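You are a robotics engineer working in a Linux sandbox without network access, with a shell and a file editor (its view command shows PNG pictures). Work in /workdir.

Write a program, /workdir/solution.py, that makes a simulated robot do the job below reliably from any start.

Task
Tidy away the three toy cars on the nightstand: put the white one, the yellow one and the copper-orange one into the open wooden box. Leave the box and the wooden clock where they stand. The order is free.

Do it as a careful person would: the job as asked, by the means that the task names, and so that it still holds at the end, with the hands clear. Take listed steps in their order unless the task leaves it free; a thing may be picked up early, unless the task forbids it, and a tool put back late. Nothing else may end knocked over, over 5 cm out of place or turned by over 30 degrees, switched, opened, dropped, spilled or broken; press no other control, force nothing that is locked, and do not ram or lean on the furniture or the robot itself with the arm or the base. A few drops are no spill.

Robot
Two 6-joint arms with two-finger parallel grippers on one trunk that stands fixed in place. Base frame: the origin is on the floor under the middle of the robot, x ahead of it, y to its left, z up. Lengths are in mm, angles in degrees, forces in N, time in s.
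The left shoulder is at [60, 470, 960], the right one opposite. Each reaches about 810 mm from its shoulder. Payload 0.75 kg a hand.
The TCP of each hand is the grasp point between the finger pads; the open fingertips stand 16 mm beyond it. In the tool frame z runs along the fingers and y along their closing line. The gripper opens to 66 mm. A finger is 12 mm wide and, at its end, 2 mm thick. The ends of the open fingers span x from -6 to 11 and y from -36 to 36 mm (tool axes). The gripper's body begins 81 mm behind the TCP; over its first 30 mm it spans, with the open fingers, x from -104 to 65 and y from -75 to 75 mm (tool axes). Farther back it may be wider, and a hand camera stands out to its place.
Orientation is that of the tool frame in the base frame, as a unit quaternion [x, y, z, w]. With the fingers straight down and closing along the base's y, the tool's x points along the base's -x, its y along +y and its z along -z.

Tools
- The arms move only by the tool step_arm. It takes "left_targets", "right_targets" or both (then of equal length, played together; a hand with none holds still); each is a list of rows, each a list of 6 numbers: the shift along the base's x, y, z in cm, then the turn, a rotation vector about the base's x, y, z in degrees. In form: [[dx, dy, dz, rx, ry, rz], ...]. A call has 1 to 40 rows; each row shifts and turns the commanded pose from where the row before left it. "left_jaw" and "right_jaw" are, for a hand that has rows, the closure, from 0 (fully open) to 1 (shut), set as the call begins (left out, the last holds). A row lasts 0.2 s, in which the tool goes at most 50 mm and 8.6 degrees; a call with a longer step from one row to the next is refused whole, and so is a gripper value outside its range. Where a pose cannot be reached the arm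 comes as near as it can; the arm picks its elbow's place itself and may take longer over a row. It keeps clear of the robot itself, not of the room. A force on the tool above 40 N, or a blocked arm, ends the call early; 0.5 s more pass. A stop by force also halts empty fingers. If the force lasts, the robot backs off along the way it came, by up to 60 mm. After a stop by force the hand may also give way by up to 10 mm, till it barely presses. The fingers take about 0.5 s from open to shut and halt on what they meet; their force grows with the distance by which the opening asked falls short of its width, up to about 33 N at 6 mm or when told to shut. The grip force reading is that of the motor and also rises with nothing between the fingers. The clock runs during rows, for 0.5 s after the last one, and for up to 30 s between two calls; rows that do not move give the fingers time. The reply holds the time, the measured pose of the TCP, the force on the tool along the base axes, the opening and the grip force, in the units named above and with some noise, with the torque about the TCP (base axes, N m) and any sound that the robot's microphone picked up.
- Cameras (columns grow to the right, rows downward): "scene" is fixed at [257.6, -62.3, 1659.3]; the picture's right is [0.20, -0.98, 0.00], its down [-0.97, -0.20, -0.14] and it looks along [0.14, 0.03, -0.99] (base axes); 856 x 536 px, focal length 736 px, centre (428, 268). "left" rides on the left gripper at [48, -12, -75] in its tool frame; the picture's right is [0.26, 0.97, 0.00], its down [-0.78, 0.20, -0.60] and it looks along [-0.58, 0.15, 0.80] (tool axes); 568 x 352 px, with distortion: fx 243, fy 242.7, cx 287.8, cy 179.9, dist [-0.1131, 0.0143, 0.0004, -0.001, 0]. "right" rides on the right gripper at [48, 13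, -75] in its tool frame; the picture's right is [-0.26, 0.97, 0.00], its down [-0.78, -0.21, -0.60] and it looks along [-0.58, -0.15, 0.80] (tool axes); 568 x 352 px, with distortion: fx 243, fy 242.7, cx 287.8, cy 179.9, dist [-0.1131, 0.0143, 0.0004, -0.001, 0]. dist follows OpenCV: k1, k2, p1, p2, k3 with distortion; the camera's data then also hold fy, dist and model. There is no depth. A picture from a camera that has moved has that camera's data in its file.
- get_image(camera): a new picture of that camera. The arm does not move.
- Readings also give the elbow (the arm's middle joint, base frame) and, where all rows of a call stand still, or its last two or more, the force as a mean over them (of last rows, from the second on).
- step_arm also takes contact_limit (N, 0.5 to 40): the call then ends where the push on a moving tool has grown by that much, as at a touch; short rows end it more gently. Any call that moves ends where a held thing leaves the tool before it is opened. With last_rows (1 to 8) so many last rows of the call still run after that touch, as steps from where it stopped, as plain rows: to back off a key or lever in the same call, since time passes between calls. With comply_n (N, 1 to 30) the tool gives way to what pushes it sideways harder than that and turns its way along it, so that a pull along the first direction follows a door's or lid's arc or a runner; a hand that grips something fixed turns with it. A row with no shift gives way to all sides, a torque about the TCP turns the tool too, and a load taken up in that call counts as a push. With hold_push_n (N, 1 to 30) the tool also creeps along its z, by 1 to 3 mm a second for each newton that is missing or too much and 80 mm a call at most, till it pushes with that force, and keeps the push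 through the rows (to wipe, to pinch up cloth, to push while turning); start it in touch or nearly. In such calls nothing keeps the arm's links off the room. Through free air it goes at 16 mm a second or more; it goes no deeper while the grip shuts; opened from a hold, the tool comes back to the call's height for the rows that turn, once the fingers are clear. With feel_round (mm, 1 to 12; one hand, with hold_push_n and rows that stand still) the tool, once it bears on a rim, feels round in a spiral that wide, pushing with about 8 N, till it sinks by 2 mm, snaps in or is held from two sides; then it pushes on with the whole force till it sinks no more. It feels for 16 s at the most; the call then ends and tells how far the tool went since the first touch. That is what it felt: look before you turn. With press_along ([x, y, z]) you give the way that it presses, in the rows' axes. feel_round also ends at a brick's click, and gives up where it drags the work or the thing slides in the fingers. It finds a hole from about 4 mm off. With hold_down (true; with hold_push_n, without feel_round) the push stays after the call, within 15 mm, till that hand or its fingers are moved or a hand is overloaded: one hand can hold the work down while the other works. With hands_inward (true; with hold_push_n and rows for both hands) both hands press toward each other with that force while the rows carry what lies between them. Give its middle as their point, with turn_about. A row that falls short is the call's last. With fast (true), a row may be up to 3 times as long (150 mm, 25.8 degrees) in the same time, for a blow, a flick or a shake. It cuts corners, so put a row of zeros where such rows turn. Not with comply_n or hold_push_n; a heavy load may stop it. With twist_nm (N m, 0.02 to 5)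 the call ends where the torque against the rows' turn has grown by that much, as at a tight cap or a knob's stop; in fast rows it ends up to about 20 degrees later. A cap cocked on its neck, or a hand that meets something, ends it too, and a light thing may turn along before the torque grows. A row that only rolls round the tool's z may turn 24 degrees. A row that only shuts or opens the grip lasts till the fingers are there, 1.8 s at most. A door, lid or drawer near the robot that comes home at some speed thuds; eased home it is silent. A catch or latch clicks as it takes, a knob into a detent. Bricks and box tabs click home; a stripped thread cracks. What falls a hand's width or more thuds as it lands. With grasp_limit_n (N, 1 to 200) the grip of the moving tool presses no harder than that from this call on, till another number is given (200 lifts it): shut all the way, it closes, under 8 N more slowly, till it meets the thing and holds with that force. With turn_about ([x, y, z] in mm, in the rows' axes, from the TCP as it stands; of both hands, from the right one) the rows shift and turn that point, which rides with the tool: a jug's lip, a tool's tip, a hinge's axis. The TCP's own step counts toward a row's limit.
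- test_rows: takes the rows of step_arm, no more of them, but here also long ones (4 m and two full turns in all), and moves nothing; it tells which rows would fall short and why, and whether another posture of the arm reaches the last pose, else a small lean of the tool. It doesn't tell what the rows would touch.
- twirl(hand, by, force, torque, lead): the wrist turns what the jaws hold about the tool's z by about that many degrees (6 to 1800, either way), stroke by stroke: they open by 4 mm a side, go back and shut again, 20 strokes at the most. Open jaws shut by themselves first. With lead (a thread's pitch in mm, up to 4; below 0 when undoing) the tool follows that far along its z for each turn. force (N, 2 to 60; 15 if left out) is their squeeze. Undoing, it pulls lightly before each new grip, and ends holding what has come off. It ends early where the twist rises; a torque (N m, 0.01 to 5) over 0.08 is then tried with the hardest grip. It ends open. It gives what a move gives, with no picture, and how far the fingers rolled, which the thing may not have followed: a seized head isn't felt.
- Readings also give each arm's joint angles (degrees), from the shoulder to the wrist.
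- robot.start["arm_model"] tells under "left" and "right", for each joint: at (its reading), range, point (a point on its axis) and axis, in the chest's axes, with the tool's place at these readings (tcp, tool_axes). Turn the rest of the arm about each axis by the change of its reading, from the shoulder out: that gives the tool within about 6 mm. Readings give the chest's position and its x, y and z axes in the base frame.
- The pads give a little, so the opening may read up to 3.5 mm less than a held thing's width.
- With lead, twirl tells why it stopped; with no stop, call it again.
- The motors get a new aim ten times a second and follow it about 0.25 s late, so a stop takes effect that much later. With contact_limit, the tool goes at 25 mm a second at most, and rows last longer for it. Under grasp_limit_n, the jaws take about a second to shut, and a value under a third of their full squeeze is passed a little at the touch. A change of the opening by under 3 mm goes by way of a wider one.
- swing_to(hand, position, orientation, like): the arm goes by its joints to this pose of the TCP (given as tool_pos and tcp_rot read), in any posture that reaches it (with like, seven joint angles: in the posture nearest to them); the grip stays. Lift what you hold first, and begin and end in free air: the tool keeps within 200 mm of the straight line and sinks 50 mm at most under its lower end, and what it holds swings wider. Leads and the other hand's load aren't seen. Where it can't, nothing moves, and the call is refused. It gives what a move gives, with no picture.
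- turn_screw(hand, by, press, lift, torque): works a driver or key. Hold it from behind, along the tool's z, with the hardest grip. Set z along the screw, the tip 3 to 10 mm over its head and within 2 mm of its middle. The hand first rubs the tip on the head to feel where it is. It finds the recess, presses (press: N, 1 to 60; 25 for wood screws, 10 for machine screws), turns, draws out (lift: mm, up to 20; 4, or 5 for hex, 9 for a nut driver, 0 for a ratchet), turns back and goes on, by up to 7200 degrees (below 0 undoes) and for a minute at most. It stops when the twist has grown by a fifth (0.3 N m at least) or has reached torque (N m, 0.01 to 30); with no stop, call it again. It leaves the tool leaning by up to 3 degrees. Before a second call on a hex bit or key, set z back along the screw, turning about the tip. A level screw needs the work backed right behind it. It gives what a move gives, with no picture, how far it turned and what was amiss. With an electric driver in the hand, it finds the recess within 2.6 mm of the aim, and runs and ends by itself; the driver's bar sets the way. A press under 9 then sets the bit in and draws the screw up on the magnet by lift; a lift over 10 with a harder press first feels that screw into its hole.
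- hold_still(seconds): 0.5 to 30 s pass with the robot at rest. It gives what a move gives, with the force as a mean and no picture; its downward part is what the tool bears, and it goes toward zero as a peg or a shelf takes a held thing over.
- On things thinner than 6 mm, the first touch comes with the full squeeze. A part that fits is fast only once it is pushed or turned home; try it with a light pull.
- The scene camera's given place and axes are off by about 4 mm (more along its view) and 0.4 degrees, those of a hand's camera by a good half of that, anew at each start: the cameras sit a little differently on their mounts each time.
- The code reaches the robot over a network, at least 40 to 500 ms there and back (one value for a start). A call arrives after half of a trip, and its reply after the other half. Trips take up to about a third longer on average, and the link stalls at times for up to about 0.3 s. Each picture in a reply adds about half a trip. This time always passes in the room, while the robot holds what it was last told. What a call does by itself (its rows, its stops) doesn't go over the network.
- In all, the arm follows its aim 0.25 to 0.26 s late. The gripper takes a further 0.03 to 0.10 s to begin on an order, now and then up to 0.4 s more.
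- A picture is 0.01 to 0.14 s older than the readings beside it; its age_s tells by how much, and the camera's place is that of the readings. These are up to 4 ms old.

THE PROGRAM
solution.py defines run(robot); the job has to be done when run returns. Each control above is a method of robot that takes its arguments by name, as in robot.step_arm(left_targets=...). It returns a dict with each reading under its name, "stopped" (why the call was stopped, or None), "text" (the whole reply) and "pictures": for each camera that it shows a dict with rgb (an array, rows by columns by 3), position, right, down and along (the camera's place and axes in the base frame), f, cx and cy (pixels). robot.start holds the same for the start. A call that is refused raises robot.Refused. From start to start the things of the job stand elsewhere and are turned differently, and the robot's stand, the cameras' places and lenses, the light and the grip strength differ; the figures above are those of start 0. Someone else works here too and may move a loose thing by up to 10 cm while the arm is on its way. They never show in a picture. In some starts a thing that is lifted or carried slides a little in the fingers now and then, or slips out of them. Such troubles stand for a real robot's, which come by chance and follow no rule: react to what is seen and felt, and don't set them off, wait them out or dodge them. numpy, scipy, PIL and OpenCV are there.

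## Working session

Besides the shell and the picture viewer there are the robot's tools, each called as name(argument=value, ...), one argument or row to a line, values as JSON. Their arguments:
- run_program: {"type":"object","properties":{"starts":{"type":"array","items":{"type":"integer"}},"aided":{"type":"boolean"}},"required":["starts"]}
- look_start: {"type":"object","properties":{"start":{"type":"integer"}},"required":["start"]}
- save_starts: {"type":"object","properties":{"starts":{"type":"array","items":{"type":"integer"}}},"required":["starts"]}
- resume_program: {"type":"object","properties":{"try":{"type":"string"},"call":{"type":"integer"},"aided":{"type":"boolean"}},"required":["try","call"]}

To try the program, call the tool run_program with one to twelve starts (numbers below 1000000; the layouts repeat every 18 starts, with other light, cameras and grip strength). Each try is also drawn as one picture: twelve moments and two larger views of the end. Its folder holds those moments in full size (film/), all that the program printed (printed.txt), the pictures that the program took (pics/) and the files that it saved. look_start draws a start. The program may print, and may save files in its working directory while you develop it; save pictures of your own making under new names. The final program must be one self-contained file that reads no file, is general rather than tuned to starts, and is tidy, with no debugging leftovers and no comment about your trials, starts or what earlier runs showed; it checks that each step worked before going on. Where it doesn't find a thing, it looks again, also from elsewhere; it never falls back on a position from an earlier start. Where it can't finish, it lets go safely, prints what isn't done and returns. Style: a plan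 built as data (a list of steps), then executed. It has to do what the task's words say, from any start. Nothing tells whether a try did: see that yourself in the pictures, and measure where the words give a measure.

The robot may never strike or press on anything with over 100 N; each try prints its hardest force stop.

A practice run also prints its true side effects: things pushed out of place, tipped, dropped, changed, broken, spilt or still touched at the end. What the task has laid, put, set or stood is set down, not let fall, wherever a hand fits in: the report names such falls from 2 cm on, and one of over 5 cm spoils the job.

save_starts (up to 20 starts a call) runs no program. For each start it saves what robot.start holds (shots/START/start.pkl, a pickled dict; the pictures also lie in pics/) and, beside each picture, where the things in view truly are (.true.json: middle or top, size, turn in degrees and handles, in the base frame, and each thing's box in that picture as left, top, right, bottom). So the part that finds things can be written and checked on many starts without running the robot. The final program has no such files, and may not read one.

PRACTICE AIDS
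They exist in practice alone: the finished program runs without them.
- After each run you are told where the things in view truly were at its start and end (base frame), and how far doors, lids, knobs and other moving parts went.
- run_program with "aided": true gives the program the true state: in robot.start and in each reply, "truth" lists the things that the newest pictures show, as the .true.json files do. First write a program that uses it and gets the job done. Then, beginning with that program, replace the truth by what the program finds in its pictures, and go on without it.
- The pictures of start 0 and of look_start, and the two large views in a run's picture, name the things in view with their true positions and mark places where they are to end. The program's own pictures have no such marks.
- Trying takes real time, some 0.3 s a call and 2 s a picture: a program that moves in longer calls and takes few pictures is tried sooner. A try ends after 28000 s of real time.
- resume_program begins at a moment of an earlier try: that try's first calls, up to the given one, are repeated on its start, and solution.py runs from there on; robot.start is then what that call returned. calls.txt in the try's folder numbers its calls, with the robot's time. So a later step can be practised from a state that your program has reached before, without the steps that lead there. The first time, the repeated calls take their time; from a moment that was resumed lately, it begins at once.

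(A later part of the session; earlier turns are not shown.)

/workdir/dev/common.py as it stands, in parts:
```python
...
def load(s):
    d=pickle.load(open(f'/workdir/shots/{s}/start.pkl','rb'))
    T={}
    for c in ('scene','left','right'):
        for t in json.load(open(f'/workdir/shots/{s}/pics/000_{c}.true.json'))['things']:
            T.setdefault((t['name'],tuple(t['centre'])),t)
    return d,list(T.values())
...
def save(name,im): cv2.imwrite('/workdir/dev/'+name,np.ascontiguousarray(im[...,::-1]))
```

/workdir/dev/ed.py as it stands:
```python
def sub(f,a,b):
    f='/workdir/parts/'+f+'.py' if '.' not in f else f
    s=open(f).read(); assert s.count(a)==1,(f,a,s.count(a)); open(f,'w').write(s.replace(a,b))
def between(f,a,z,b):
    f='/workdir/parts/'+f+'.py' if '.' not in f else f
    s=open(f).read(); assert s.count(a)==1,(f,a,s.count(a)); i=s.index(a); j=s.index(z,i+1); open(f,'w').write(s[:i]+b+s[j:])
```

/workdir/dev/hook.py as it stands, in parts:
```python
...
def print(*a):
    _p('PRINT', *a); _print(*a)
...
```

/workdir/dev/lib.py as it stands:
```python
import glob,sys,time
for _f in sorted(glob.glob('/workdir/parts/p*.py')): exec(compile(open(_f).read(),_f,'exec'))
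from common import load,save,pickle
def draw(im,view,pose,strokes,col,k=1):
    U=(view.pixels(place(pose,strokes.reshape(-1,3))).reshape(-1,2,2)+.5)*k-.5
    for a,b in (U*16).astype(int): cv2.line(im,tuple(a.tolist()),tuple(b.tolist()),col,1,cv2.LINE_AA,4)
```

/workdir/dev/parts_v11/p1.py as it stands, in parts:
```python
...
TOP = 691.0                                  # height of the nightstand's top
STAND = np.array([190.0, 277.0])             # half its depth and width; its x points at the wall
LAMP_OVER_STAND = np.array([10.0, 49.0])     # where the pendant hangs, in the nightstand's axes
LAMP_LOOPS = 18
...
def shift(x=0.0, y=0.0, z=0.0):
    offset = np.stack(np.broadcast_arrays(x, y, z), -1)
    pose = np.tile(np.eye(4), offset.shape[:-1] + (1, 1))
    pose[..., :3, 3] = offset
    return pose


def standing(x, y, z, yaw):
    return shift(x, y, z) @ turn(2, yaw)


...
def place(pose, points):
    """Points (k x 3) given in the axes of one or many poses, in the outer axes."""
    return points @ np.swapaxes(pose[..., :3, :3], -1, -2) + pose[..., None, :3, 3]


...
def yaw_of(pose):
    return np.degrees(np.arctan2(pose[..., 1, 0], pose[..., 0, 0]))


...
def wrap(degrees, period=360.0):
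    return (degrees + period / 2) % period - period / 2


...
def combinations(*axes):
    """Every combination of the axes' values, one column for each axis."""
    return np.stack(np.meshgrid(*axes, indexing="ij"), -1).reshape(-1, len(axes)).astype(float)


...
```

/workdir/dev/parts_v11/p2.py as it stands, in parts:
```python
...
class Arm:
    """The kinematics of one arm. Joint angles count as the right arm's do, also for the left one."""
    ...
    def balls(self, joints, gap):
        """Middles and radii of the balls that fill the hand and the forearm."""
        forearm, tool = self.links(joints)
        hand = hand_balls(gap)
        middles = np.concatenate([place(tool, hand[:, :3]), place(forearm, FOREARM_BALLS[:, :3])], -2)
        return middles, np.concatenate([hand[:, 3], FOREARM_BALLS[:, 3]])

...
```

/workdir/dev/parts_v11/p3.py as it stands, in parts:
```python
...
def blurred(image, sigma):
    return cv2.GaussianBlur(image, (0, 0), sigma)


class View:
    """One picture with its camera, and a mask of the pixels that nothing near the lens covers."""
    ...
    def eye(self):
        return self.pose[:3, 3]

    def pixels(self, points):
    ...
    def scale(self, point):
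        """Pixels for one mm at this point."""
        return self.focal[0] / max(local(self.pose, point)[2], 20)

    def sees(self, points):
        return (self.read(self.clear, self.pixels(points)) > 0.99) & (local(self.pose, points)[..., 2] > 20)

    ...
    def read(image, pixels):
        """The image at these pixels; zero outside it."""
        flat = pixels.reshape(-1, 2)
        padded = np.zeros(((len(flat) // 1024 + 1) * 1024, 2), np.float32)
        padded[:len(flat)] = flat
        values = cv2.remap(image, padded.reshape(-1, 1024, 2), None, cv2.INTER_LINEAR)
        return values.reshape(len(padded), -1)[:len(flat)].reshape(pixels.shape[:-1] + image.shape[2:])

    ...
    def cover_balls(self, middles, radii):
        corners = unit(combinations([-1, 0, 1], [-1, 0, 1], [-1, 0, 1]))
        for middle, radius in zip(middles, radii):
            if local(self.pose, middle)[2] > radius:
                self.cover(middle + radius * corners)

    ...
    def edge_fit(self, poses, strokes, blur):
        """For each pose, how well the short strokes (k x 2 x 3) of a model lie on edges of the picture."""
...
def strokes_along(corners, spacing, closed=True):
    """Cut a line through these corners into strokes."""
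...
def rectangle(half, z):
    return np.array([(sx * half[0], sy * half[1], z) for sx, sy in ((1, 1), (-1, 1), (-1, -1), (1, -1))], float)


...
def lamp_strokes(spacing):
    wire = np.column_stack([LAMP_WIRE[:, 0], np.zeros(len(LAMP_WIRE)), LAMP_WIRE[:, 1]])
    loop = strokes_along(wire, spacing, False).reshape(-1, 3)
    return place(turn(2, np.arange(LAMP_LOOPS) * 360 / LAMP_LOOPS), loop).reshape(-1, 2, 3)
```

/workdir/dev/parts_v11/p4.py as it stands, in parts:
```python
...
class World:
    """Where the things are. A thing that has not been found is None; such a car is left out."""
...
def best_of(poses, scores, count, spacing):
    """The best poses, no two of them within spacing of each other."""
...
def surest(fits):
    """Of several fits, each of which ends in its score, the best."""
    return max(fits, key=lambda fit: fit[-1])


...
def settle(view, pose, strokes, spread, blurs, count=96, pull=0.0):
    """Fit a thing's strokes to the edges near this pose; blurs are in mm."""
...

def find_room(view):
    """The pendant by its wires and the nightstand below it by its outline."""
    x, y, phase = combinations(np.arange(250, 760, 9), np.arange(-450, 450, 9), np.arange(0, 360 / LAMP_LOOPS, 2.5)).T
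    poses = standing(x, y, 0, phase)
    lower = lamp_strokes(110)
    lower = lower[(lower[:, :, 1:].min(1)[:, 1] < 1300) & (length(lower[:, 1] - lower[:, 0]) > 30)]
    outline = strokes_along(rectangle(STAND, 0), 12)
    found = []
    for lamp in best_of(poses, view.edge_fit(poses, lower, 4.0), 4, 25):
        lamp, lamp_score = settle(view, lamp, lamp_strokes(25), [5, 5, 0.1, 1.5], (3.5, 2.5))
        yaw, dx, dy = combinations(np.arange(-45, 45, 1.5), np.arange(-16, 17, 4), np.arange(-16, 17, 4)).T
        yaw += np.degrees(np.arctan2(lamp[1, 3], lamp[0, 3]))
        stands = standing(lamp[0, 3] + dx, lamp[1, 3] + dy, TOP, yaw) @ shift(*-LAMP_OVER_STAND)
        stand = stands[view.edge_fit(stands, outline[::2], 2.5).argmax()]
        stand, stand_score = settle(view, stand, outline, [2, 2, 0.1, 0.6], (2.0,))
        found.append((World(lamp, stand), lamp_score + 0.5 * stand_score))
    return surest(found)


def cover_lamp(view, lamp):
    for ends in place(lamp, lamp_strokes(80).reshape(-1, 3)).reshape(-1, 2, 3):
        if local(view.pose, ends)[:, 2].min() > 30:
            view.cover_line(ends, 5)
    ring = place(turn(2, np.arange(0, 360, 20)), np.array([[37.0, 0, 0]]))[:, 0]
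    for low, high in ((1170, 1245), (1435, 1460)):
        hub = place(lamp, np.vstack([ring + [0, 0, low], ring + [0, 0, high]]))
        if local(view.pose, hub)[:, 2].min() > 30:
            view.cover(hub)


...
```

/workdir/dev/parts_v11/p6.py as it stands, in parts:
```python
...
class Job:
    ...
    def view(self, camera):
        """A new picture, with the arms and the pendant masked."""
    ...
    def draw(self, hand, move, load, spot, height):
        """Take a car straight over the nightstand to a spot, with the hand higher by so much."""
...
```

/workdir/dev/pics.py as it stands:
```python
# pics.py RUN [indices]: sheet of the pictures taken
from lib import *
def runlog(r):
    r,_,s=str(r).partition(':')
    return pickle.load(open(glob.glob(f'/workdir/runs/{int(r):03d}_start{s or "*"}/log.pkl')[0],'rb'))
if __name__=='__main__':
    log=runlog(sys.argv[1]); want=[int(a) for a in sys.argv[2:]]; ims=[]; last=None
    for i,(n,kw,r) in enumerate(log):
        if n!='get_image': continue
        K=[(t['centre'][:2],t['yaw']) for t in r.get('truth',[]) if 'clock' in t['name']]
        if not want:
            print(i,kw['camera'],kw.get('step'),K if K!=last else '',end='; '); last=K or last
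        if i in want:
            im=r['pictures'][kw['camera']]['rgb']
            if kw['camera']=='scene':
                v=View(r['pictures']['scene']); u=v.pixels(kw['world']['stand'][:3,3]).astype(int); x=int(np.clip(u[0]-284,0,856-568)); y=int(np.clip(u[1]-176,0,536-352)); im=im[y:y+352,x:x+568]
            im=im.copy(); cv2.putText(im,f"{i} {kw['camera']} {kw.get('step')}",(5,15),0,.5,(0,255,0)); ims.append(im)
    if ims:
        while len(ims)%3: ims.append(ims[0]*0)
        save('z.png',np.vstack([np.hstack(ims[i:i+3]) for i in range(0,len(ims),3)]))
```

```bash
cd /workdir/dev; cat common.py; cat tclock2.py | head -40; ls ../runs/*/log.pkl | wc -l; df -h /workdir | tail -1
```

```text
import json,pickle,numpy as np,cv2
def load(s):
    d=pickle.load(open(f'/workdir/shots/{s}/start.pkl','rb'))
    T={}
    for c in ('scene','left','right'):
        for t in json.load(open(f'/workdir/shots/{s}/pics/000_{c}.true.json'))['things']:
            T.setdefault((t['name'],tuple(t['centre'])),t)
    return d,list(T.values())
def proj(p,X):
    X=np.asarray(X,float)-p['position']
    x,y,z=X@p['right'],X@p['down'],X@p['along']
    x=x/z;y=y/z
    if 'dist' in p:
        k1,k2,p1,p2,k3=p['dist']; r2=x*x+y*y; g=1+k1*r2+k2*r2*r2+k3*r2**3
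        x,y=x*g+2*p1*x*y+p2*(r2+2*x*x),y*g+p1*(r2+2*y*y)+2*p2*x*y
    return np.stack([p['f']*x+p['cx'],p.get('fy',p['f'])*y+p['cy']],-1)
def ortho(p,z,x0,x1,y0,y1,res=1.0):
    xs=np.arange(x1,x0,-res); ys=np.arange(y1,y0,-res)
    X,Y=np.meshgrid(xs,ys,indexing='ij')
    uv=proj(p,np.stack([X,Y,np.full_like(X,z)],-1)).astype(np.float32)
    return cv2.remap(p['rgb'],uv[...,0],uv[...,1],cv2.INTER_LINEAR)
def save(name,im): cv2.imwrite('/workdir/dev/'+name,np.ascontiguousarray(im[...,::-1]))
from pics import *
def jobat(L,i,job=None):
    n,kw,r=L[i]
    if job is None:
        class R: start=L[0][2]
        job=Job(R)
    job.world=World(**kw['world']); job.room_known=True
    for nm,h in job.hands.items():
        d=kw['hands'][nm]; h.joints=d['joints']; h.aim=h.joints; h.offsets=d['offsets']; h.gap=d['gap']; h.arm.drift=kw['drift']; h.car=d['car']; h.load=d['load']
    job.robot.get_image=staticmethod(lambda camera:r)
    return job,job.view(kw['camera'])
if __name__=='__main__':
  for R in sys.argv[1:]:
    L=runlog(R); V=[]; job=None; s=R+' '
    T=[t for n,kw,r in L for t in r.get('truth') or [] if 'clock' in t['name']]
    for i,(n,kw,r) in enumerate(L):
        if kw.get('step')=='reach': break
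        if n=='get_image' and kw['step'] in('look','peek'):
            job,v=jobat(L,i,job); V.append(v); P,sc=find_clock(V,job.world)
            s+=f" | {sc:.2f} "+(f"{np.round(P[:2,3]-T[0]['centre'][:2])} {wrap(yaw_of(P)-T[0]['yaw']-90,180):.0f}" if T else f'at {P[:2,3].round()} {yaw_of(P):.0f}')
    print(s,flush=True)
122
/dev/vda        252G  5.7G   76G   7% /
```

```bash
cd /workdir/dev; export OMP_NUM_THREADS=1 OPENBLAS_NUM_THREADS=1
cat > mkscene.py <<'E'
from lib import *
import os
D={}
for f in sorted(glob.glob('/workdir/runs/*/log.pkl')):
    s=int(f.split('start')[1].split('/')[0].split('_')[0])
    try: L=pickle.load(open(f,'rb'))
    except Exception as e: print(f,e); continue
    P=[(kw,r) for n,kw,r in L if n=='get_image' and kw['camera']=='scene']
    R=[(kw,r) for kw,r in P if kw.get('step')=='find_room']
    if len(R)<2 or R[1][1]['t']>60: continue
    kw,r=R[1]
    if 'hands' not in kw or not r.get('truth'): continue
    st={k:v for k,v in L[0][2].items() if k!='pictures'}
    D[s]=dict(pic=r['pictures']['scene'],truth=r['truth'],start=st,joints={n:h['joints'] for n,h in kw['hands'].items()})
print(len(D),sorted(D))
for f in glob.glob('/workdir/shots/*'):
    s=int(f.split('/')[-1]); d,T=load(s)
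    J=lambda h: np.delete(d[h+'_joint angles'],2)*([-1,1,1,-1,1,-1] if h=='left' else 1)
    D[10000+s]=dict(pic=d['pictures']['scene'],truth=T,start={k:v for k,v in d.items() if k!='pictures'},joints={h:J(h) for h in('left','right')})
pickle.dump(D,open('scenes.pkl','wb')); print(len(D))
E
time python mkscene.py
```

```text
Traceback (most recent call last):
  File "/workdir/dev/mkscene.py", line 8, in <module>
    P=[(kw,r) for n,kw,r in L if n=='get_image' and kw['camera']=='scene']
                  ^^^^^^
ValueError: not enough values to unpack (expected 3, got 2)

real	0m0.833s
user	0m0.460s
sys	0m0.131s
```

```bash
cd /workdir/dev; export OMP_NUM_THREADS=1 OPENBLAS_NUM_THREADS=1
sed -i 's/^    P=\[(kw,r)/    if len(L[-1])!=3 or len(L[0])!=3: continue\n    P=[(kw,r)/' mkscene.py; time python mkscene.py
```

```text
Traceback (most recent call last):
  File "/workdir/dev/mkscene.py", line 11, in <module>
    if len(R)<2 or R[1][1]['t']>60: continue
                   ~~~~~~~^^^^^
KeyError: 't'

real	0m0.831s
user	0m0.542s
sys	0m0.158s
```

```bash
cd /workdir/dev; export OMP_NUM_THREADS=1 OPENBLAS_NUM_THREADS=1
sed -i "s/ or R\[1\]\[1\]\['t'\]>60//" mkscene.py; time python mkscene.py
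cat > troom.py <<'E'
from lib import *
D=pickle.load(open('/workdir/dev/scenes.pkl','rb'))
def sview(s):
    d=D[s]; v=View(d['pic'])
    for h in('left','right'): v.cover_balls(*Arm(h,d['start']).balls(d['joints'][h],66))
    return v
def truth(s,n): return [t for t in D[s]['truth'] if n in t['name']]
def one(s):
    global surest
    v=sview(s); L=truth(s,'pend')[0]
    St=standing(*L['centre'][:2],0,L['yaw']+90)@shift(-10,-49)
    keep=surest; import lib; lib.surest=lambda f:f
    F=find_room(v); lib.surest=keep
    w,sc=keep(F); e=lambda w:np.hypot(*(w.lamp[:2,3]-L['centre'][:2]))
    ss=v.edge_fit(w.stand[None],strokes_along(rectangle(STAND,0),12),2*v.scale(w.stand[:3,3]))[0]
    vis=v.sees(place(w.lamp,lamp_strokes(25).mean(1))).mean()
    wrong=[f[1] for f in F if e(f[0])>30]
    return f"{s:6d} L{s%10000%18:2d} score {sc:.2f} (lamp {sc-ss/2:.2f} stand {ss:.2f}) vis {vis:.2f} err {e(w):3.0f} stand {np.hypot(*(w.stand-St)[:2,3]):3.0f}/{wrap(yaw_of(w.stand)-yaw_of(St)):4.1f} wrong {max(wrong,default=0):.2f}"
if __name__=='__main__':
    from multiprocessing import Pool
    cv2.setNumThreads(1)
    for o in Pool(2).imap(one,[int(a) for a in sys.argv[1:]] or sorted(D)): print(o,flush=True)
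E
time python troom.py 403 10403
```

```text
102 [0, 6, 7, 9, 10, 12, 13, 15, 16, 27, 37, 38, 39, 40, 41, 44, 45, 46, 47, 50, 53, 54, 60, 61, 63, 67, 69, 72, 73, 74, 75, 76, 77, 78, 79, 80, 81, 82, 83, 84, 85, 86, 88, 90, 91, 92, 93, 94, 95, 96, 97, 98, 99, 100, 101, 102, 103, 104, 105, 106, 107, 108, 109, 110, 111, 112, 113, 114, 115, 220, 226, 232, 240, 241, 242, 243, 249, 261, 267, 279, 288, 289, 290, 291, 292, 293, 294, 295, 296, 297, 400, 401, 402, 403, 404, 405, 406, 407, 408, 409, 410, 411]
161
   403 L 7 score 0.19 (lamp 0.12 stand 0.13) vis 0.55 err   8 stand  15/ 0.9 wrong 0.13
 10403 L 7 score 0.18 (lamp 0.12 stand 0.11) vis 0.53 err   8 stand  14/ 0.1 wrong 0.14
real	0m8.203s
user	0m3.133s
sys	0m3.149s

real	0m2.818s
user	0m3.957s
sys	0m0.358s
```

```bash
cd /workdir/dev; export OMP_NUM_THREADS=1 OPENBLAS_NUM_THREADS=1; time python troom.py > troom.txt; sort -k4 -n <(sed 's/L */L/' troom.txt) | head -22; echo; echo biggest errors; sed 's/L */L/; s#/ *# #' troom.txt | sort -k14 -n -r | head -8; echo; sed 's/L */L/; s#/ *# #' troom.txt | sort -k17 -n -r | head -5; sed 's/L */L/; s#/ *# #' troom.txt | awk '{print $4-$17, $4/($17+1e-3), $0}' | sort -k2 -n | head -8
```

```text
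     6 L6 score 0.24 (lamp 0.13 stand 0.23) vis 0.49 err   5 stand  11/ 0.2 wrong 0.19
     0 L0 score 0.26 (lamp 0.14 stand 0.23) vis 0.54 err   2 stand   5/ 0.2 wrong 0.15
     9 L9 score 0.33 (lamp 0.19 stand 0.27) vis 0.98 err   7 stand   7/-0.1 wrong 0.14
    10 L10 score 0.33 (lamp 0.19 stand 0.28) vis 0.69 err   6 stand  12/ 0.1 wrong 0.18
     7 L7 score 0.41 (lamp 0.23 stand 0.35) vis 1.00 err   3 stand   7/ 0.3 wrong 0.10

biggest errors
    10 L10 score 0.33 (lamp 0.19 stand 0.28) vis 0.69 err   6 stand  12 0.1 wrong 0.18
     6 L6 score 0.24 (lamp 0.13 stand 0.23) vis 0.49 err   5 stand  11 0.2 wrong 0.19
     9 L9 score 0.33 (lamp 0.19 stand 0.27) vis 0.98 err   7 stand   7 -0.1 wrong 0.14
     7 L7 score 0.41 (lamp 0.23 stand 0.35) vis 1.00 err   3 stand   7 0.3 wrong 0.10
     0 L0 score 0.26 (lamp 0.14 stand 0.23) vis 0.54 err   2 stand   5 0.2 wrong 0.15

     6 L6 score 0.24 (lamp 0.13 stand 0.23) vis 0.49 err   5 stand  11 0.2 wrong 0.19
    10 L10 score 0.33 (lamp 0.19 stand 0.28) vis 0.69 err   6 stand  12 0.1 wrong 0.18
     0 L0 score 0.26 (lamp 0.14 stand 0.23) vis 0.54 err   2 stand   5 0.2 wrong 0.15
     9 L9 score 0.33 (lamp 0.19 stand 0.27) vis 0.98 err   7 stand   7 -0.1 wrong 0.14
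     7 L7 score 0.41 (lamp 0.23 stand 0.35) vis 1.00 err   3 stand   7 0.3 wrong 0.10
0.05 1.25654      6 L6 score 0.24 (lamp 0.13 stand 0.23) vis 0.49 err   5 stand  11 0.2 wrong 0.19
0.11 1.72185      0 L0 score 0.26 (lamp 0.14 stand 0.23) vis 0.54 err   2 stand   5 0.2 wrong 0.15
0.15 1.8232     10 L10 score 0.33 (lamp 0.19 stand 0.28) vis 0.69 err   6 stand  12 0.1 wrong 0.18
0.19 2.34043      9 L9 score 0.33 (lamp 0.19 stand 0.27) vis 0.98 err   7 stand   7 -0.1 wrong 0.14
0.31 4.05941      7 L7 score 0.41 (lamp 0.23 stand 0.35) vis 1.00 err   3 stand   7 0.3 wrong 0.10multiprocessing.pool.RemoteTraceback: 
"""
Traceback (most recent call last):
  File "/workdir/dev/troom.py", line 10, in one
    v=sview(s); L=truth(s,'pend')[0]
                  ~~~~~~~~~~~~~~~^^^
IndexError: list index out of range
"""

The above exception was the direct cause of the following exception:

Traceback (most recent call last):
  File "/workdir/dev/troom.py", line 22, in <module>
    for o in Pool(2).imap(one,[int(a) for a in sys.argv[1:]] or sorted(D)): print(o,flush=True)
             ~~~~~~~~~~~~^^^^^^^^^^^^^^^^^^^^^^^^^^^^^^^^^^^^^^^^^^^^^^^^^
IndexError: list index out of range

real	0m4.977s
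user	0m8.567s
sys	0m0.478s
```

```bash
cd /workdir/dev; export OMP_NUM_THREADS=1 OPENBLAS_NUM_THREADS=1
python - <<'E'
s=open('mkscene.py').read()
s=s.replace("truth=r['truth'],start=st","truth=r['truth']+[t for n_,k_,r_ in L for t in r_.get('truth') or [] if 'pend' in t['name']][:1],start=st")
open('mkscene.py','w').write(s)
s=open('troom.py').read()
s=s.replace("    v=sview(s); L=truth","    if not truth(s,'pend'): return f'{s} none'\n    v=sview(s); L=truth").replace("L{s%10000%18:2d}","L{s%10000%18:02d}").replace("3.0f}/{wrap","3.0f} {wrap")
open('troom.py','w').write(s)
E
python mkscene.py >/dev/null; time python troom.py > troom.txt; grep none troom.txt | tr '\n' ' '; grep -v none troom.txt > t.txt; echo; sort -k4 -n t.txt | head -14; echo biggest errors; sort -k12 -n -r t.txt| head -6; sort -k14 -n -r t.txt| head -3; echo ratio; awk '{printf "%.2f %s\n", $4/($17+1e-3), $0}' t.txt| sort -n | head -10
```

```text
 10905 L05 score 0.12 (lamp 0.03 stand 0.17) vis 0.21 err  25 stand   9  0.1 wrong 0.09
 10005 L05 score 0.18 (lamp 0.11 stand 0.14) vis 0.37 err   7 stand   1  0.2 wrong 0.14
 10022 L04 score 0.18 (lamp 0.13 stand 0.10) vis 0.45 err   9 stand  26  3.2 wrong 0.15
 10403 L07 score 0.18 (lamp 0.12 stand 0.11) vis 0.53 err   8 stand  14  0.1 wrong 0.14
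   403 L07 score 0.19 (lamp 0.12 stand 0.13) vis 0.55 err   8 stand  15  0.9 wrong 0.13
    41 L05 score 0.20 (lamp 0.10 stand 0.21) vis 0.32 err   9 stand  12 -0.1 wrong 0.18
   108 L00 score 0.20 (lamp 0.09 stand 0.23) vis 0.26 err  11 stand  13 -0.6 wrong 0.18
 10023 L05 score 0.21 (lamp 0.10 stand 0.23) vis 0.33 err  13 stand  17  0.2 wrong 0.11
 10902 L02 score 0.21 (lamp 0.10 stand 0.22) vis 0.29 err   6 stand   8  0.3 wrong 0.09
 10031 L13 score 0.22 (lamp 0.14 stand 0.15) vis 0.50 err   4 stand  12 -0.1 wrong 0.17
 10032 L14 score 0.22 (lamp 0.13 stand 0.18) vis 0.32 err   6 stand   8 -0.1 wrong 0.17
    74 L02 score 0.23 (lamp 0.11 stand 0.24) vis 0.31 err   4 stand   1  0.2 wrong 0.14
    88 L16 score 0.23 (lamp 0.15 stand 0.15) vis 0.63 err   2 stand   2  0.8 wrong 0.08
    91 L01 score 0.23 (lamp 0.12 stand 0.23) vis 0.45 err   9 stand  18  0.0 wrong 0.17
biggest errors
 10905 L05 score 0.12 (lamp 0.03 stand 0.17) vis 0.21 err  25 stand   9  0.1 wrong 0.09
 10030 L12 score 0.34 (lamp 0.21 stand 0.25) vis 0.84 err  18 stand  20 -0.1 wrong 0.22
   409 L13 score 0.28 (lamp 0.13 stand 0.30) vis 0.50 err  15 stand  18  0.3 wrong 0.08
 10023 L05 score 0.21 (lamp 0.10 stand 0.23) vis 0.33 err  13 stand  17  0.2 wrong 0.11
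    69 L15 score 0.41 (lamp 0.26 stand 0.29) vis 0.96 err  13 stand  13 -0.2 wrong 0.10
   220 L04 score 0.37 (lamp 0.23 stand 0.28) vis 0.86 err  12 stand  15 -0.1 wrong 0.14
 10022 L04 score 0.18 (lamp 0.13 stand 0.10) vis 0.45 err   9 stand  26  3.2 wrong 0.15
   103 L13 score 0.31 (lamp 0.17 stand 0.27) vis 0.64 err  10 stand  22 12.3 wrong 0.07
 10030 L12 score 0.34 (lamp 0.21 stand 0.25) vis 0.84 err  18 stand  20 -0.1 wrong 0.22
ratio
1.10     41 L05 score 0.20 (lamp 0.10 stand 0.21) vis 0.32 err   9 stand  12 -0.1 wrong 0.18
1.10    108 L00 score 0.20 (lamp 0.09 stand 0.23) vis 0.26 err  11 stand  13 -0.6 wrong 0.18
1.18    295 L07 score 0.26 (lamp 0.14 stand 0.23) vis 0.42 err   4 stand   2  0.3 wrong 0.22
1.19  10022 L04 score 0.18 (lamp 0.13 stand 0.10) vis 0.45 err   9 stand  26  3.2 wrong 0.15
1.26      6 L06 score 0.24 (lamp 0.13 stand 0.23) vis 0.49 err   5 stand  11  0.2 wrong 0.19
1.26  10006 L06 score 0.24 (lamp 0.13 stand 0.21) vis 0.49 err   5 stand  13  0.4 wrong 0.19
1.28  10005 L05 score 0.18 (lamp 0.11 stand 0.14) vis 0.37 err   7 stand   1  0.2 wrong 0.14
1.28  10403 L07 score 0.18 (lamp 0.12 stand 0.11) vis 0.53 err   8 stand  14  0.1 wrong 0.14
1.29  10031 L13 score 0.22 (lamp 0.14 stand 0.15) vis 0.50 err   4 stand  12 -0.1 wrong 0.17
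1.29  10032 L14 score 0.22 (lamp 0.13 stand 0.18) vis 0.32 err   6 stand   8 -0.1 wrong 0.17
real	2m7.636s
user	4m3.343s
sys	0m6.862s
```

```bash
cd /workdir/dev; export OMP_NUM_THREADS=1 OPENBLAS_NUM_THREADS=1
cat > vroom.py <<'E'
from troom import *
ims=[]
for s in map(int,sys.argv[1:]):
    v=sview(s); w,sc=find_room(v); im=D[s]['pic']['rgb'].copy(); im[v.clear==0]//=2
    L=truth(s,'pend')[0]; St=standing(*L['centre'][:2],TOP,L['yaw']+90)@shift(-10,-49)
    draw(im,v,w.lamp,lamp_strokes(80),(255,0,0)); draw(im,v,w.stand,strokes_along(rectangle(STAND,0),99),(0,255,0)); draw(im,v,St,strokes_along(rectangle(STAND,0),99),(0,128,255))
    cv2.putText(im,f'{s} {sc:.2f}',(5,520),0,0.8,(255,255,0),2); ims.append(im); print(s,v.eye.round(),v.focal,L['centre'],L['yaw'])
while len(ims)%2: ims.append(ims[0]*0)
save('z.png',np.vstack([np.hstack(ims[i:i+2]) for i in range(0,len(ims),2)]))
E
python vroom.py 10905 108 103 10022
```

```text
10905 [  16.  -41. 1659.] [736.3 736.3] [470.0, -130.0, 1248.0] -90.0
108 [ 115.  -87. 1625.] [736.3 736.3] [520.0, -130.0, 1248.0] -90.0
103 [ 178. -311. 1699.] [736.3 736.3] [471.0, -127.0, 1248.0] -102.0
10022 [  91. -199. 1640.] [678.3 678.3] [470.0, -130.0, 1248.0] -90.0
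```

View /workdir/dev/z.png

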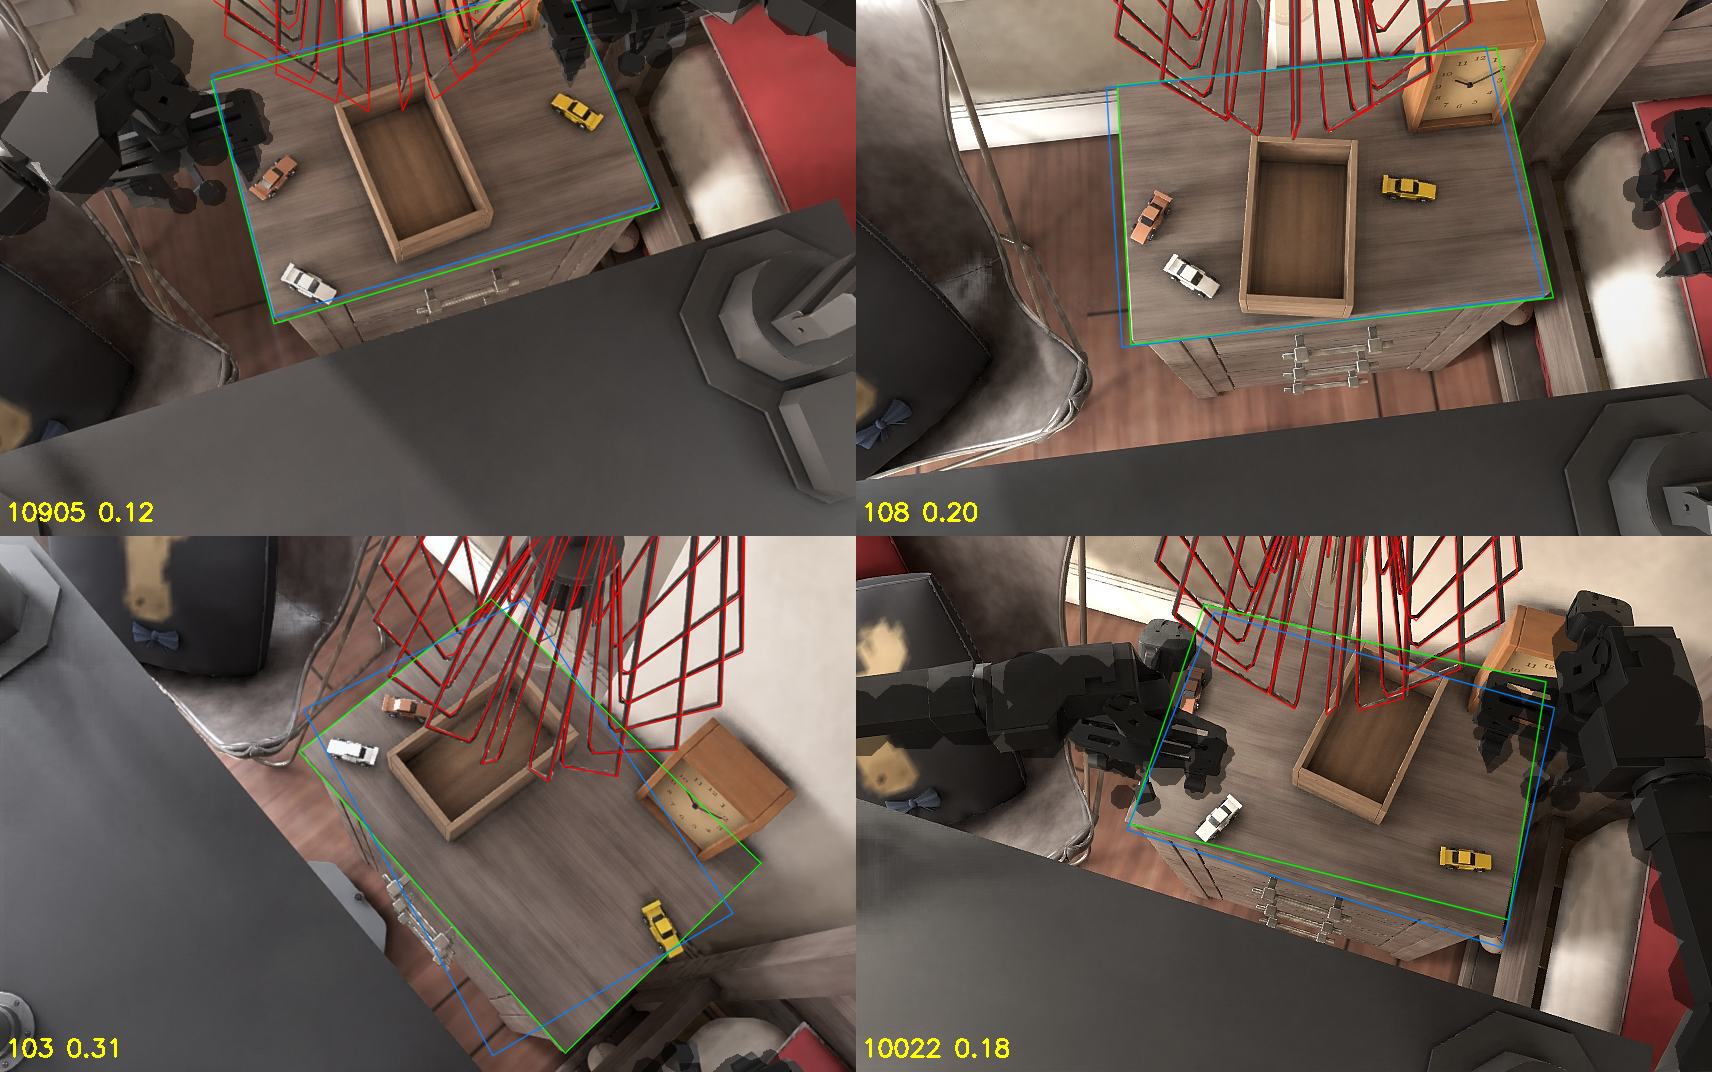

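```bash
cd /workdir/dev; export OMP_NUM_THREADS=1 OPENBLAS_NUM_THREADS=1; cat ed.py
python - <<'E'
from ed import *
s=open('/workdir/parts/p4.py').read()
a=s.index('def find_room(view):'); b=s.index('def cover_lamp(')
new='''def wire_fit(view, lamps, wires, blur):
    """How well the pendant's wires lie on edges; those that are out of view weigh little."""
    shares = view.sees(place(lamps, wires[::7].mean(1))).mean(1)
    return view.edge_fit(lamps, wires, blur) / np.sqrt(shares + 0.05)


def room_guesses(points, step):
    """For a pendant over each of these points, the poses that it and the nightstand may have."""
    x, y = points.T[:2, :, None]
    yaws = np.degrees(np.arctan2(y, x)) + np.arange(-45, 45, step)
    return (standing(x, y, 0, np.arange(0, 360 / LAMP_LOOPS, step)).reshape(-1, 4, 4),
            standing(x, y, TOP, yaws).reshape(-1, 4, 4) @ shift(*-LAMP_OVER_STAND))


def find_room(view):
    """The pendant by its wires and the nightstand below it by its outline; with a score."""
    wires, outline = lamp_strokes(25), strokes_along(rectangle(STAND, 0), 12)
    around = combinations(np.arange(-16, 17, 4), np.arange(-16, 17, 4), [0])
    lower = lamp_strokes(70)
    lower = lower[lower[:, :, 2].max(1) < 1230]
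    lamps, stands = room_guesses(combinations(np.arange(250, 760, 9), np.arange(-450, 450, 9)), 2.5)
    guesses = (best_of(lamps, wire_fit(view, lamps, lower, 4.0), 3, 25)
               + best_of(stands @ shift(*LAMP_OVER_STAND), view.edge_fit(stands, outline[::4], 4.0), 3, 25))
    found = []
    for guess in guesses:
        lamps = room_guesses(guess[:3, 3] + around, 1.25)[0]
        lamp = lamps[wire_fit(view, lamps, wires, 2.5).argmax()]
        lamp, _ = settle(view, lamp, wires, [3, 3, 0.1, 1], (2.5,))
        stands = room_guesses(lamp[:3, 3] + around, 1.25)[1]
        stand = stands[view.edge_fit(stands, outline[::2], 2.5).argmax()]
        stand, score = settle(view, stand, outline, [2, 2, 0.1, 0.6], (2.0,))
        found.append((World(lamp, stand), wire_fit(view, lamp[None], wires, 1.2)[0] + 0.5 * score))
    return surest(found)


'''
open('/workdir/parts/p4.py','w').write(s[:a]+new+s[b:])
E
time python troom.py 403 10905 41 108 295 10022 6 10005 10031 10032 10023 10902
```

```text
def sub(f,a,b):
    f='/workdir/parts/'+f+'.py' if '.' not in f else f
    s=open(f).read(); assert s.count(a)==1,(f,a,s.count(a)); open(f,'w').write(s.replace(a,b))
def between(f,a,z,b):
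    f='/workdir/parts/'+f+'.py' if '.' not in f else f
    s=open(f).read(); assert s.count(a)==1,(f,a,s.count(a)); i=s.index(a); j=s.index(z,i+1); open(f,'w').write(s[:i]+b+s[j:])
   403 L07 score 0.23 (lamp 0.17 stand 0.14) vis 0.55 err   8 stand  13 -0.4 wrong 0.16
 10905 L05 score 0.20 (lamp 0.12 stand 0.17) vis 0.17 err   4 stand   9  0.1 wrong 0.17
    41 L05 score 0.27 (lamp 0.16 stand 0.22) vis 0.32 err   8 stand  12 -0.1 wrong 0.20
   108 L00 score 0.28 (lamp 0.16 stand 0.23) vis 0.26 err  11 stand  14 -0.6 wrong 0.20
   295 L07 score 0.33 (lamp 0.22 stand 0.23) vis 0.42 err   4 stand   2  0.3 wrong 0.23
 10022 L04 score 0.26 (lamp 0.19 stand 0.15) vis 0.45 err   9 stand  15  0.4 wrong 0.13
     6 L06 score 0.30 (lamp 0.19 stand 0.22) vis 0.49 err   5 stand  11  0.2 wrong 0.20
 10005 L05 score 0.25 (lamp 0.18 stand 0.14) vis 0.37 err   7 stand   2  0.1 wrong 0.16
 10031 L13 score 0.28 (lamp 0.21 stand 0.15) vis 0.50 err   4 stand  12 -0.0 wrong 0.17
 10032 L14 score 0.31 (lamp 0.22 stand 0.18) vis 0.32 err   6 stand   8 -0.2 wrong 0.20
 10023 L05 score 0.28 (lamp 0.16 stand 0.23) vis 0.33 err  13 stand  17  0.2 wrong 0.16
 10902 L02 score 0.28 (lamp 0.17 stand 0.22) vis 0.29 err   6 stand   8  0.3 wrong 0.17
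real	0m28.975s
user	0m53.861s
sys	0m1.153s
```

```bash
cd /workdir/dev; export OMP_NUM_THREADS=1 OPENBLAS_NUM_THREADS=1
python - <<'E'
from ed import *
between('p4','def wire_fit(','def room_guesses(','''def wire_fit(view, lamps, wires, blur):
    """How well the pendant's wires lie on dark lines; those that are out of view weigh little."""
    light = view.colour[..., 0]
    lines = np.clip(blurred(light, 2 * blur + 4) - blurred(light, blur), -0.5 / blur, 0.5 / blur) * view.clear
    seen = [view.read(np.dstack([lines, view.clear]), view.pixels(place(some, wires.mean(1)))).mean(1)
            for some in np.array_split(lamps, 1 + len(lamps) // 2000)]
    dark, shares = np.concatenate(seen).T
    return dark / np.sqrt(shares + 0.05)


''')
sub('p4','wires, 1.2)[0]','wires, 1.5)[0]')
E
time python troom.py 403 10905 41 108 295 10022 6 10005 10031 10032 10023 10902
```

```text
   403 L07 score 0.13 (lamp 0.06 stand 0.13) vis 0.55 err   8 stand  13 -0.3 wrong 0.11
 10905 L05 score 0.14 (lamp 0.01 stand 0.28) vis 0.24 err  50 stand  70  0.3 wrong 0.14
    41 L05 score 0.24 (lamp 0.13 stand 0.21) vis 0.32 err   9 stand  12 -0.1 wrong 0.17
   108 L00 score 0.21 (lamp 0.10 stand 0.23) vis 0.26 err  11 stand  14 -0.6 wrong 0.17
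   295 L07 score 0.22 (lamp 0.11 stand 0.23) vis 0.42 err   4 stand   2  0.2 wrong 0.17
 10022 L04 score 0.21 (lamp 0.13 stand 0.15) vis 0.45 err   9 stand  15  0.4 wrong 0.12
     6 L06 score 0.23 (lamp 0.12 stand 0.22) vis 0.49 err   5 stand  11  0.2 wrong 0.17
 10005 L05 score 0.15 (lamp 0.08 stand 0.14) vis 0.37 err   7 stand   2  0.2 wrong 0.13
 10031 L13 score 0.18 (lamp 0.11 stand 0.15) vis 0.50 err   4 stand  12 -0.0 wrong 0.11
 10032 L14 score 0.22 (lamp 0.12 stand 0.18) vis 0.32 err   7 stand   8 -0.2 wrong 0.14
 10023 L05 score 0.22 (lamp 0.11 stand 0.23) vis 0.33 err  13 stand  17  0.2 wrong 0.18
 10902 L02 score 0.18 (lamp 0.08 stand 0.22) vis 0.29 err   6 stand   8  0.3 wrong 0.13
real	0m25.955s
user	0m47.936s
sys	0m1.164s
```

```bash
cd /workdir/dev; export OMP_NUM_THREADS=1 OPENBLAS_NUM_THREADS=1
python - <<'E'
from ed import *
between('p4','def wire_fit(','def room_guesses(','''def wire_fit(view, lamps, wires, blur):
    """How well the pendant's wires lie on edges; those that are out of view weigh little."""
    shares = view.sees(place(lamps, wires[::7].mean(1))).mean(1)
    return view.edge_fit(lamps, wires, blur) / (shares + 0.15)


''')
sub('p4','wires, 1.5)[0]','wires, 1.2)[0]')
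E
time python troom.py 403 10905 41 108 295 10022 6 10005 10031 10032 10023 10902
```

```text
   403 L07 score 0.26 (lamp 0.19 stand 0.14) vis 0.55 err   8 stand  13 -0.4 wrong 0.17
 10905 L05 score 0.25 (lamp 0.17 stand 0.17) vis 0.17 err   4 stand   9  0.1 wrong 0.18
    41 L05 score 0.32 (lamp 0.21 stand 0.21) vis 0.32 err   9 stand  12 -0.1 wrong 0.20
   108 L00 score 0.33 (lamp 0.22 stand 0.23) vis 0.26 err  11 stand  14 -0.6 wrong 0.21
   295 L07 score 0.38 (lamp 0.27 stand 0.23) vis 0.42 err   4 stand   2  0.3 wrong 0.24
 10022 L04 score 0.30 (lamp 0.22 stand 0.15) vis 0.45 err   9 stand  15  0.3 wrong 0.14
     6 L06 score 0.33 (lamp 0.22 stand 0.22) vis 0.49 err   5 stand  11  0.2 wrong 0.20
 10005 L05 score 0.30 (lamp 0.23 stand 0.14) vis 0.37 err   7 stand   2  0.1 wrong 0.16
 10031 L13 score 0.32 (lamp 0.25 stand 0.15) vis 0.50 err   4 stand  12 -0.0 wrong 0.18
 10032 L14 score 0.39 (lamp 0.29 stand 0.18) vis 0.32 err   6 stand   8 -0.2 wrong 0.21
 10023 L05 score 0.32 (lamp 0.21 stand 0.23) vis 0.33 err  13 stand  17  0.2 wrong 0.17
 10902 L02 score 0.34 (lamp 0.23 stand 0.22) vis 0.29 err   6 stand   8  0.3 wrong 0.18
real	0m31.320s
user	0m57.269s
sys	0m1.145s
```

save_starts(
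  starts=[919,920,921,922,923,924,925,926,927,928,929,930,931,932,933,934,935,936,937,938],
)

```text
shots/919: start.pkl, pics/000_scene.true.json, pics/000_right.true.json, pics/000_left.true.json
shots/920: start.pkl, pics/000_scene.true.json, pics/000_right.true.json, pics/000_left.true.json
shots/921: start.pkl, pics/000_scene.true.json, pics/000_right.true.json, pics/000_left.true.json
shots/922: start.pkl, pics/000_scene.true.json, pics/000_right.true.json, pics/000_left.true.json
shots/923: start.pkl, pics/000_scene.true.json, pics/000_right.true.json, pics/000_left.true.json
shots/924: start.pkl, pics/000_scene.true.json, pics/000_right.true.json, pics/000_left.true.json
shots/925: start.pkl, pics/000_scene.true.json, pics/000_right.true.json, pics/000_left.true.json
shots/926: start.pkl, pics/000_scene.true.json, pics/000_right.true.json, pics/000_left.true.json
shots/927: start.pkl, pics/000_scene.true.json, pics/000_right.true.json, pics/000_left.true.json
shots/928: start.pkl, pics/000_scene.true.json, pics/000_right.true.json, pics/000_left.true.json
shots/929: start.pkl, pics/000_scene.true.json, pics/000_right.true.json, pics/000_left.true.json
shots/930: start.pkl, pics/000_scene.true.json, pics/000_right.true.json, pics/000_left.true.json
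shots/931: start.pkl, pics/000_scene.true.json, pics/000_right.true.json, pics/000_left.true.json
shots/932: start.pkl, pics/000_scene.true.json, pics/000_right.true.json, pics/000_left.true.json
shots/933: start.pkl, pics/000_scene.true.json, pics/000_right.true.json, pics/000_left.true.json
shots/934: start.pkl, pics/000_scene.true.json, pics/000_right.true.json, pics/000_left.true.json
start 935: the simulator could not run this start; take another
shots/936: start.pkl, pics/000_scene.true.json, pics/000_right.true.json, pics/000_left.true.json
shots/937: start.pkl, pics/000_scene.true.json, pics/000_right.true.json, pics/000_left.true.json
shots/938: start.pkl, pics/000_scene.true.json, pics/000_right.true.json, pics/000_left.true.json
```

save_starts(
  starts=[939,940,941,942,943,944,945,946,947,948,949,950,951,952,953,954,959,977,995,1013],
)

```text
shots/939: start.pkl, pics/000_scene.true.json, pics/000_right.true.json, pics/000_left.true.json
shots/940: start.pkl, pics/000_scene.true.json, pics/000_right.true.json, pics/000_left.true.json
shots/941: start.pkl, pics/000_scene.true.json, pics/000_right.true.json, pics/000_left.true.json
shots/942: start.pkl, pics/000_scene.true.json, pics/000_right.true.json, pics/000_left.true.json
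shots/943: start.pkl, pics/000_scene.true.json, pics/000_right.true.json, pics/000_left.true.json
shots/944: start.pkl, pics/000_scene.true.json, pics/000_right.true.json, pics/000_left.true.json
shots/945: start.pkl, pics/000_scene.true.json, pics/000_right.true.json, pics/000_left.true.json
shots/946: start.pkl, pics/000_scene.true.json, pics/000_right.true.json, pics/000_left.true.json
shots/947: start.pkl, pics/000_scene.true.json, pics/000_right.true.json, pics/000_left.true.json
shots/948: start.pkl, pics/000_scene.true.json, pics/000_right.true.json, pics/000_left.true.json
shots/949: start.pkl, pics/000_scene.true.json, pics/000_right.true.json, pics/000_left.true.json
shots/950: start.pkl, pics/000_scene.true.json, pics/000_right.true.json, pics/000_left.true.json
shots/951: start.pkl, pics/000_scene.true.json, pics/000_right.true.json, pics/000_left.true.json
shots/952: start.pkl, pics/000_scene.true.json, pics/000_right.true.json, pics/000_left.true.json
shots/953: start.pkl, pics/000_scene.true.json, pics/000_right.true.json, pics/000_left.true.json
shots/954: start.pkl, pics/000_scene.true.json, pics/000_right.true.json, pics/000_left.true.json
shots/959: start.pkl, pics/000_scene.true.json, pics/000_right.true.json, pics/000_left.true.json
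shots/977: start.pkl, pics/000_scene.true.json, pics/000_right.true.json, pics/000_left.true.json
shots/995: start.pkl, pics/000_scene.true.json, pics/000_right.true.json, pics/000_left.true.json
shots/1013: start.pkl, pics/000_scene.true.json, pics/000_right.true.json, pics/000_left.true.json
```

```bash
cd /workdir/dev; export OMP_NUM_THREADS=1 OPENBLAS_NUM_THREADS=1; ls ../shots/935 2>/dev/null; [ -f ../shots/935/start.pkl ] || rmdir ../shots/935 2>/dev/null; python mkscene.py | tail -1
time python troom.py > troom.txt; grep none troom.txt | tr '\n' ' '; grep -v none troom.txt > t.txt; echo; sort -k4 -n t.txt | head -10; echo biggest errors; sort -k12 -n -r t.txt| head -5; sort -k14 -n -r t.txt| head -3; echo ratio; awk '{printf "%.2f %s\n", $4/($17+1e-3), $0}' t.txt| sort -n | head -8
```

```text
200

    97 L07 score 0.25 (lamp 0.17 stand 0.17) vis 0.99 err   1 stand  10  1.0 wrong 0.10
 10403 L07 score 0.25 (lamp 0.19 stand 0.12) vis 0.54 err   8 stand  13  0.2 wrong 0.16
 10905 L05 score 0.25 (lamp 0.17 stand 0.17) vis 0.17 err   4 stand   9  0.1 wrong 0.18
 10913 L13 score 0.25 (lamp 0.16 stand 0.18) vis 0.98 err   3 stand  11  0.3 wrong 0.09
   403 L07 score 0.26 (lamp 0.19 stand 0.14) vis 0.55 err   8 stand  13 -0.4 wrong 0.17
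 10026 L08 score 0.26 (lamp 0.19 stand 0.14) vis 0.86 err   4 stand   5  1.3 wrong 0.11
 10029 L11 score 0.26 (lamp 0.20 stand 0.14) vis 0.86 err   7 stand   3  0.3 wrong 0.14
 10951 L15 score 0.26 (lamp 0.18 stand 0.16) vis 0.63 err   8 stand   8 -0.3 wrong 0.17
 10953 L17 score 0.26 (lamp 0.21 stand 0.10) vis 0.75 err   3 stand  11  7.0 wrong 0.11
 10932 L14 score 0.27 (lamp 0.17 stand 0.20) vis 1.00 err   5 stand   9  0.6 wrong 0.13
biggest errors
 10030 L12 score 0.38 (lamp 0.25 stand 0.25) vis 0.84 err  18 stand  20 -0.0 wrong 0.22
   409 L13 score 0.36 (lamp 0.21 stand 0.30) vis 0.50 err  15 stand  18  0.3 wrong 0.15
    69 L15 score 0.41 (lamp 0.26 stand 0.29) vis 0.96 err  14 stand  13 -0.2 wrong 0.19
 10023 L05 score 0.32 (lamp 0.21 stand 0.23) vis 0.33 err  13 stand  17  0.2 wrong 0.17
   220 L04 score 0.39 (lamp 0.25 stand 0.28) vis 0.86 err  12 stand  15 -0.1 wrong 0.18
   103 L13 score 0.39 (lamp 0.25 stand 0.27) vis 0.64 err   9 stand  22 12.3 wrong 0.17
 10030 L12 score 0.38 (lamp 0.25 stand 0.25) vis 0.84 err  18 stand  20 -0.0 wrong 0.22
   409 L13 score 0.36 (lamp 0.21 stand 0.30) vis 0.50 err  15 stand  18  0.3 wrong 0.15
ratio
1.37  10959 L05 score 0.33 (lamp 0.21 stand 0.23) vis 0.45 err   9 stand  15 -0.1 wrong 0.24
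1.38  10905 L05 score 0.25 (lamp 0.17 stand 0.17) vis 0.17 err   4 stand   9  0.1 wrong 0.18
1.47  11013 L05 score 0.28 (lamp 0.20 stand 0.15) vis 0.42 err   8 stand   3  0.8 wrong 0.19
1.52    403 L07 score 0.26 (lamp 0.19 stand 0.14) vis 0.55 err   8 stand  13 -0.4 wrong 0.17
1.52  10951 L15 score 0.26 (lamp 0.18 stand 0.16) vis 0.63 err   8 stand   8 -0.3 wrong 0.17
1.54     67 L13 score 0.31 (lamp 0.20 stand 0.21) vis 0.59 err   1 stand   7  0.1 wrong 0.20
1.55  10403 L07 score 0.25 (lamp 0.19 stand 0.12) vis 0.54 err   8 stand  13  0.2 wrong 0.16
1.56    108 L00 score 0.33 (lamp 0.22 stand 0.23) vis 0.26 err  11 stand  14 -0.6 wrong 0.21
real	7m57.576s
user	15m15.612s
sys	0m12.504s
```

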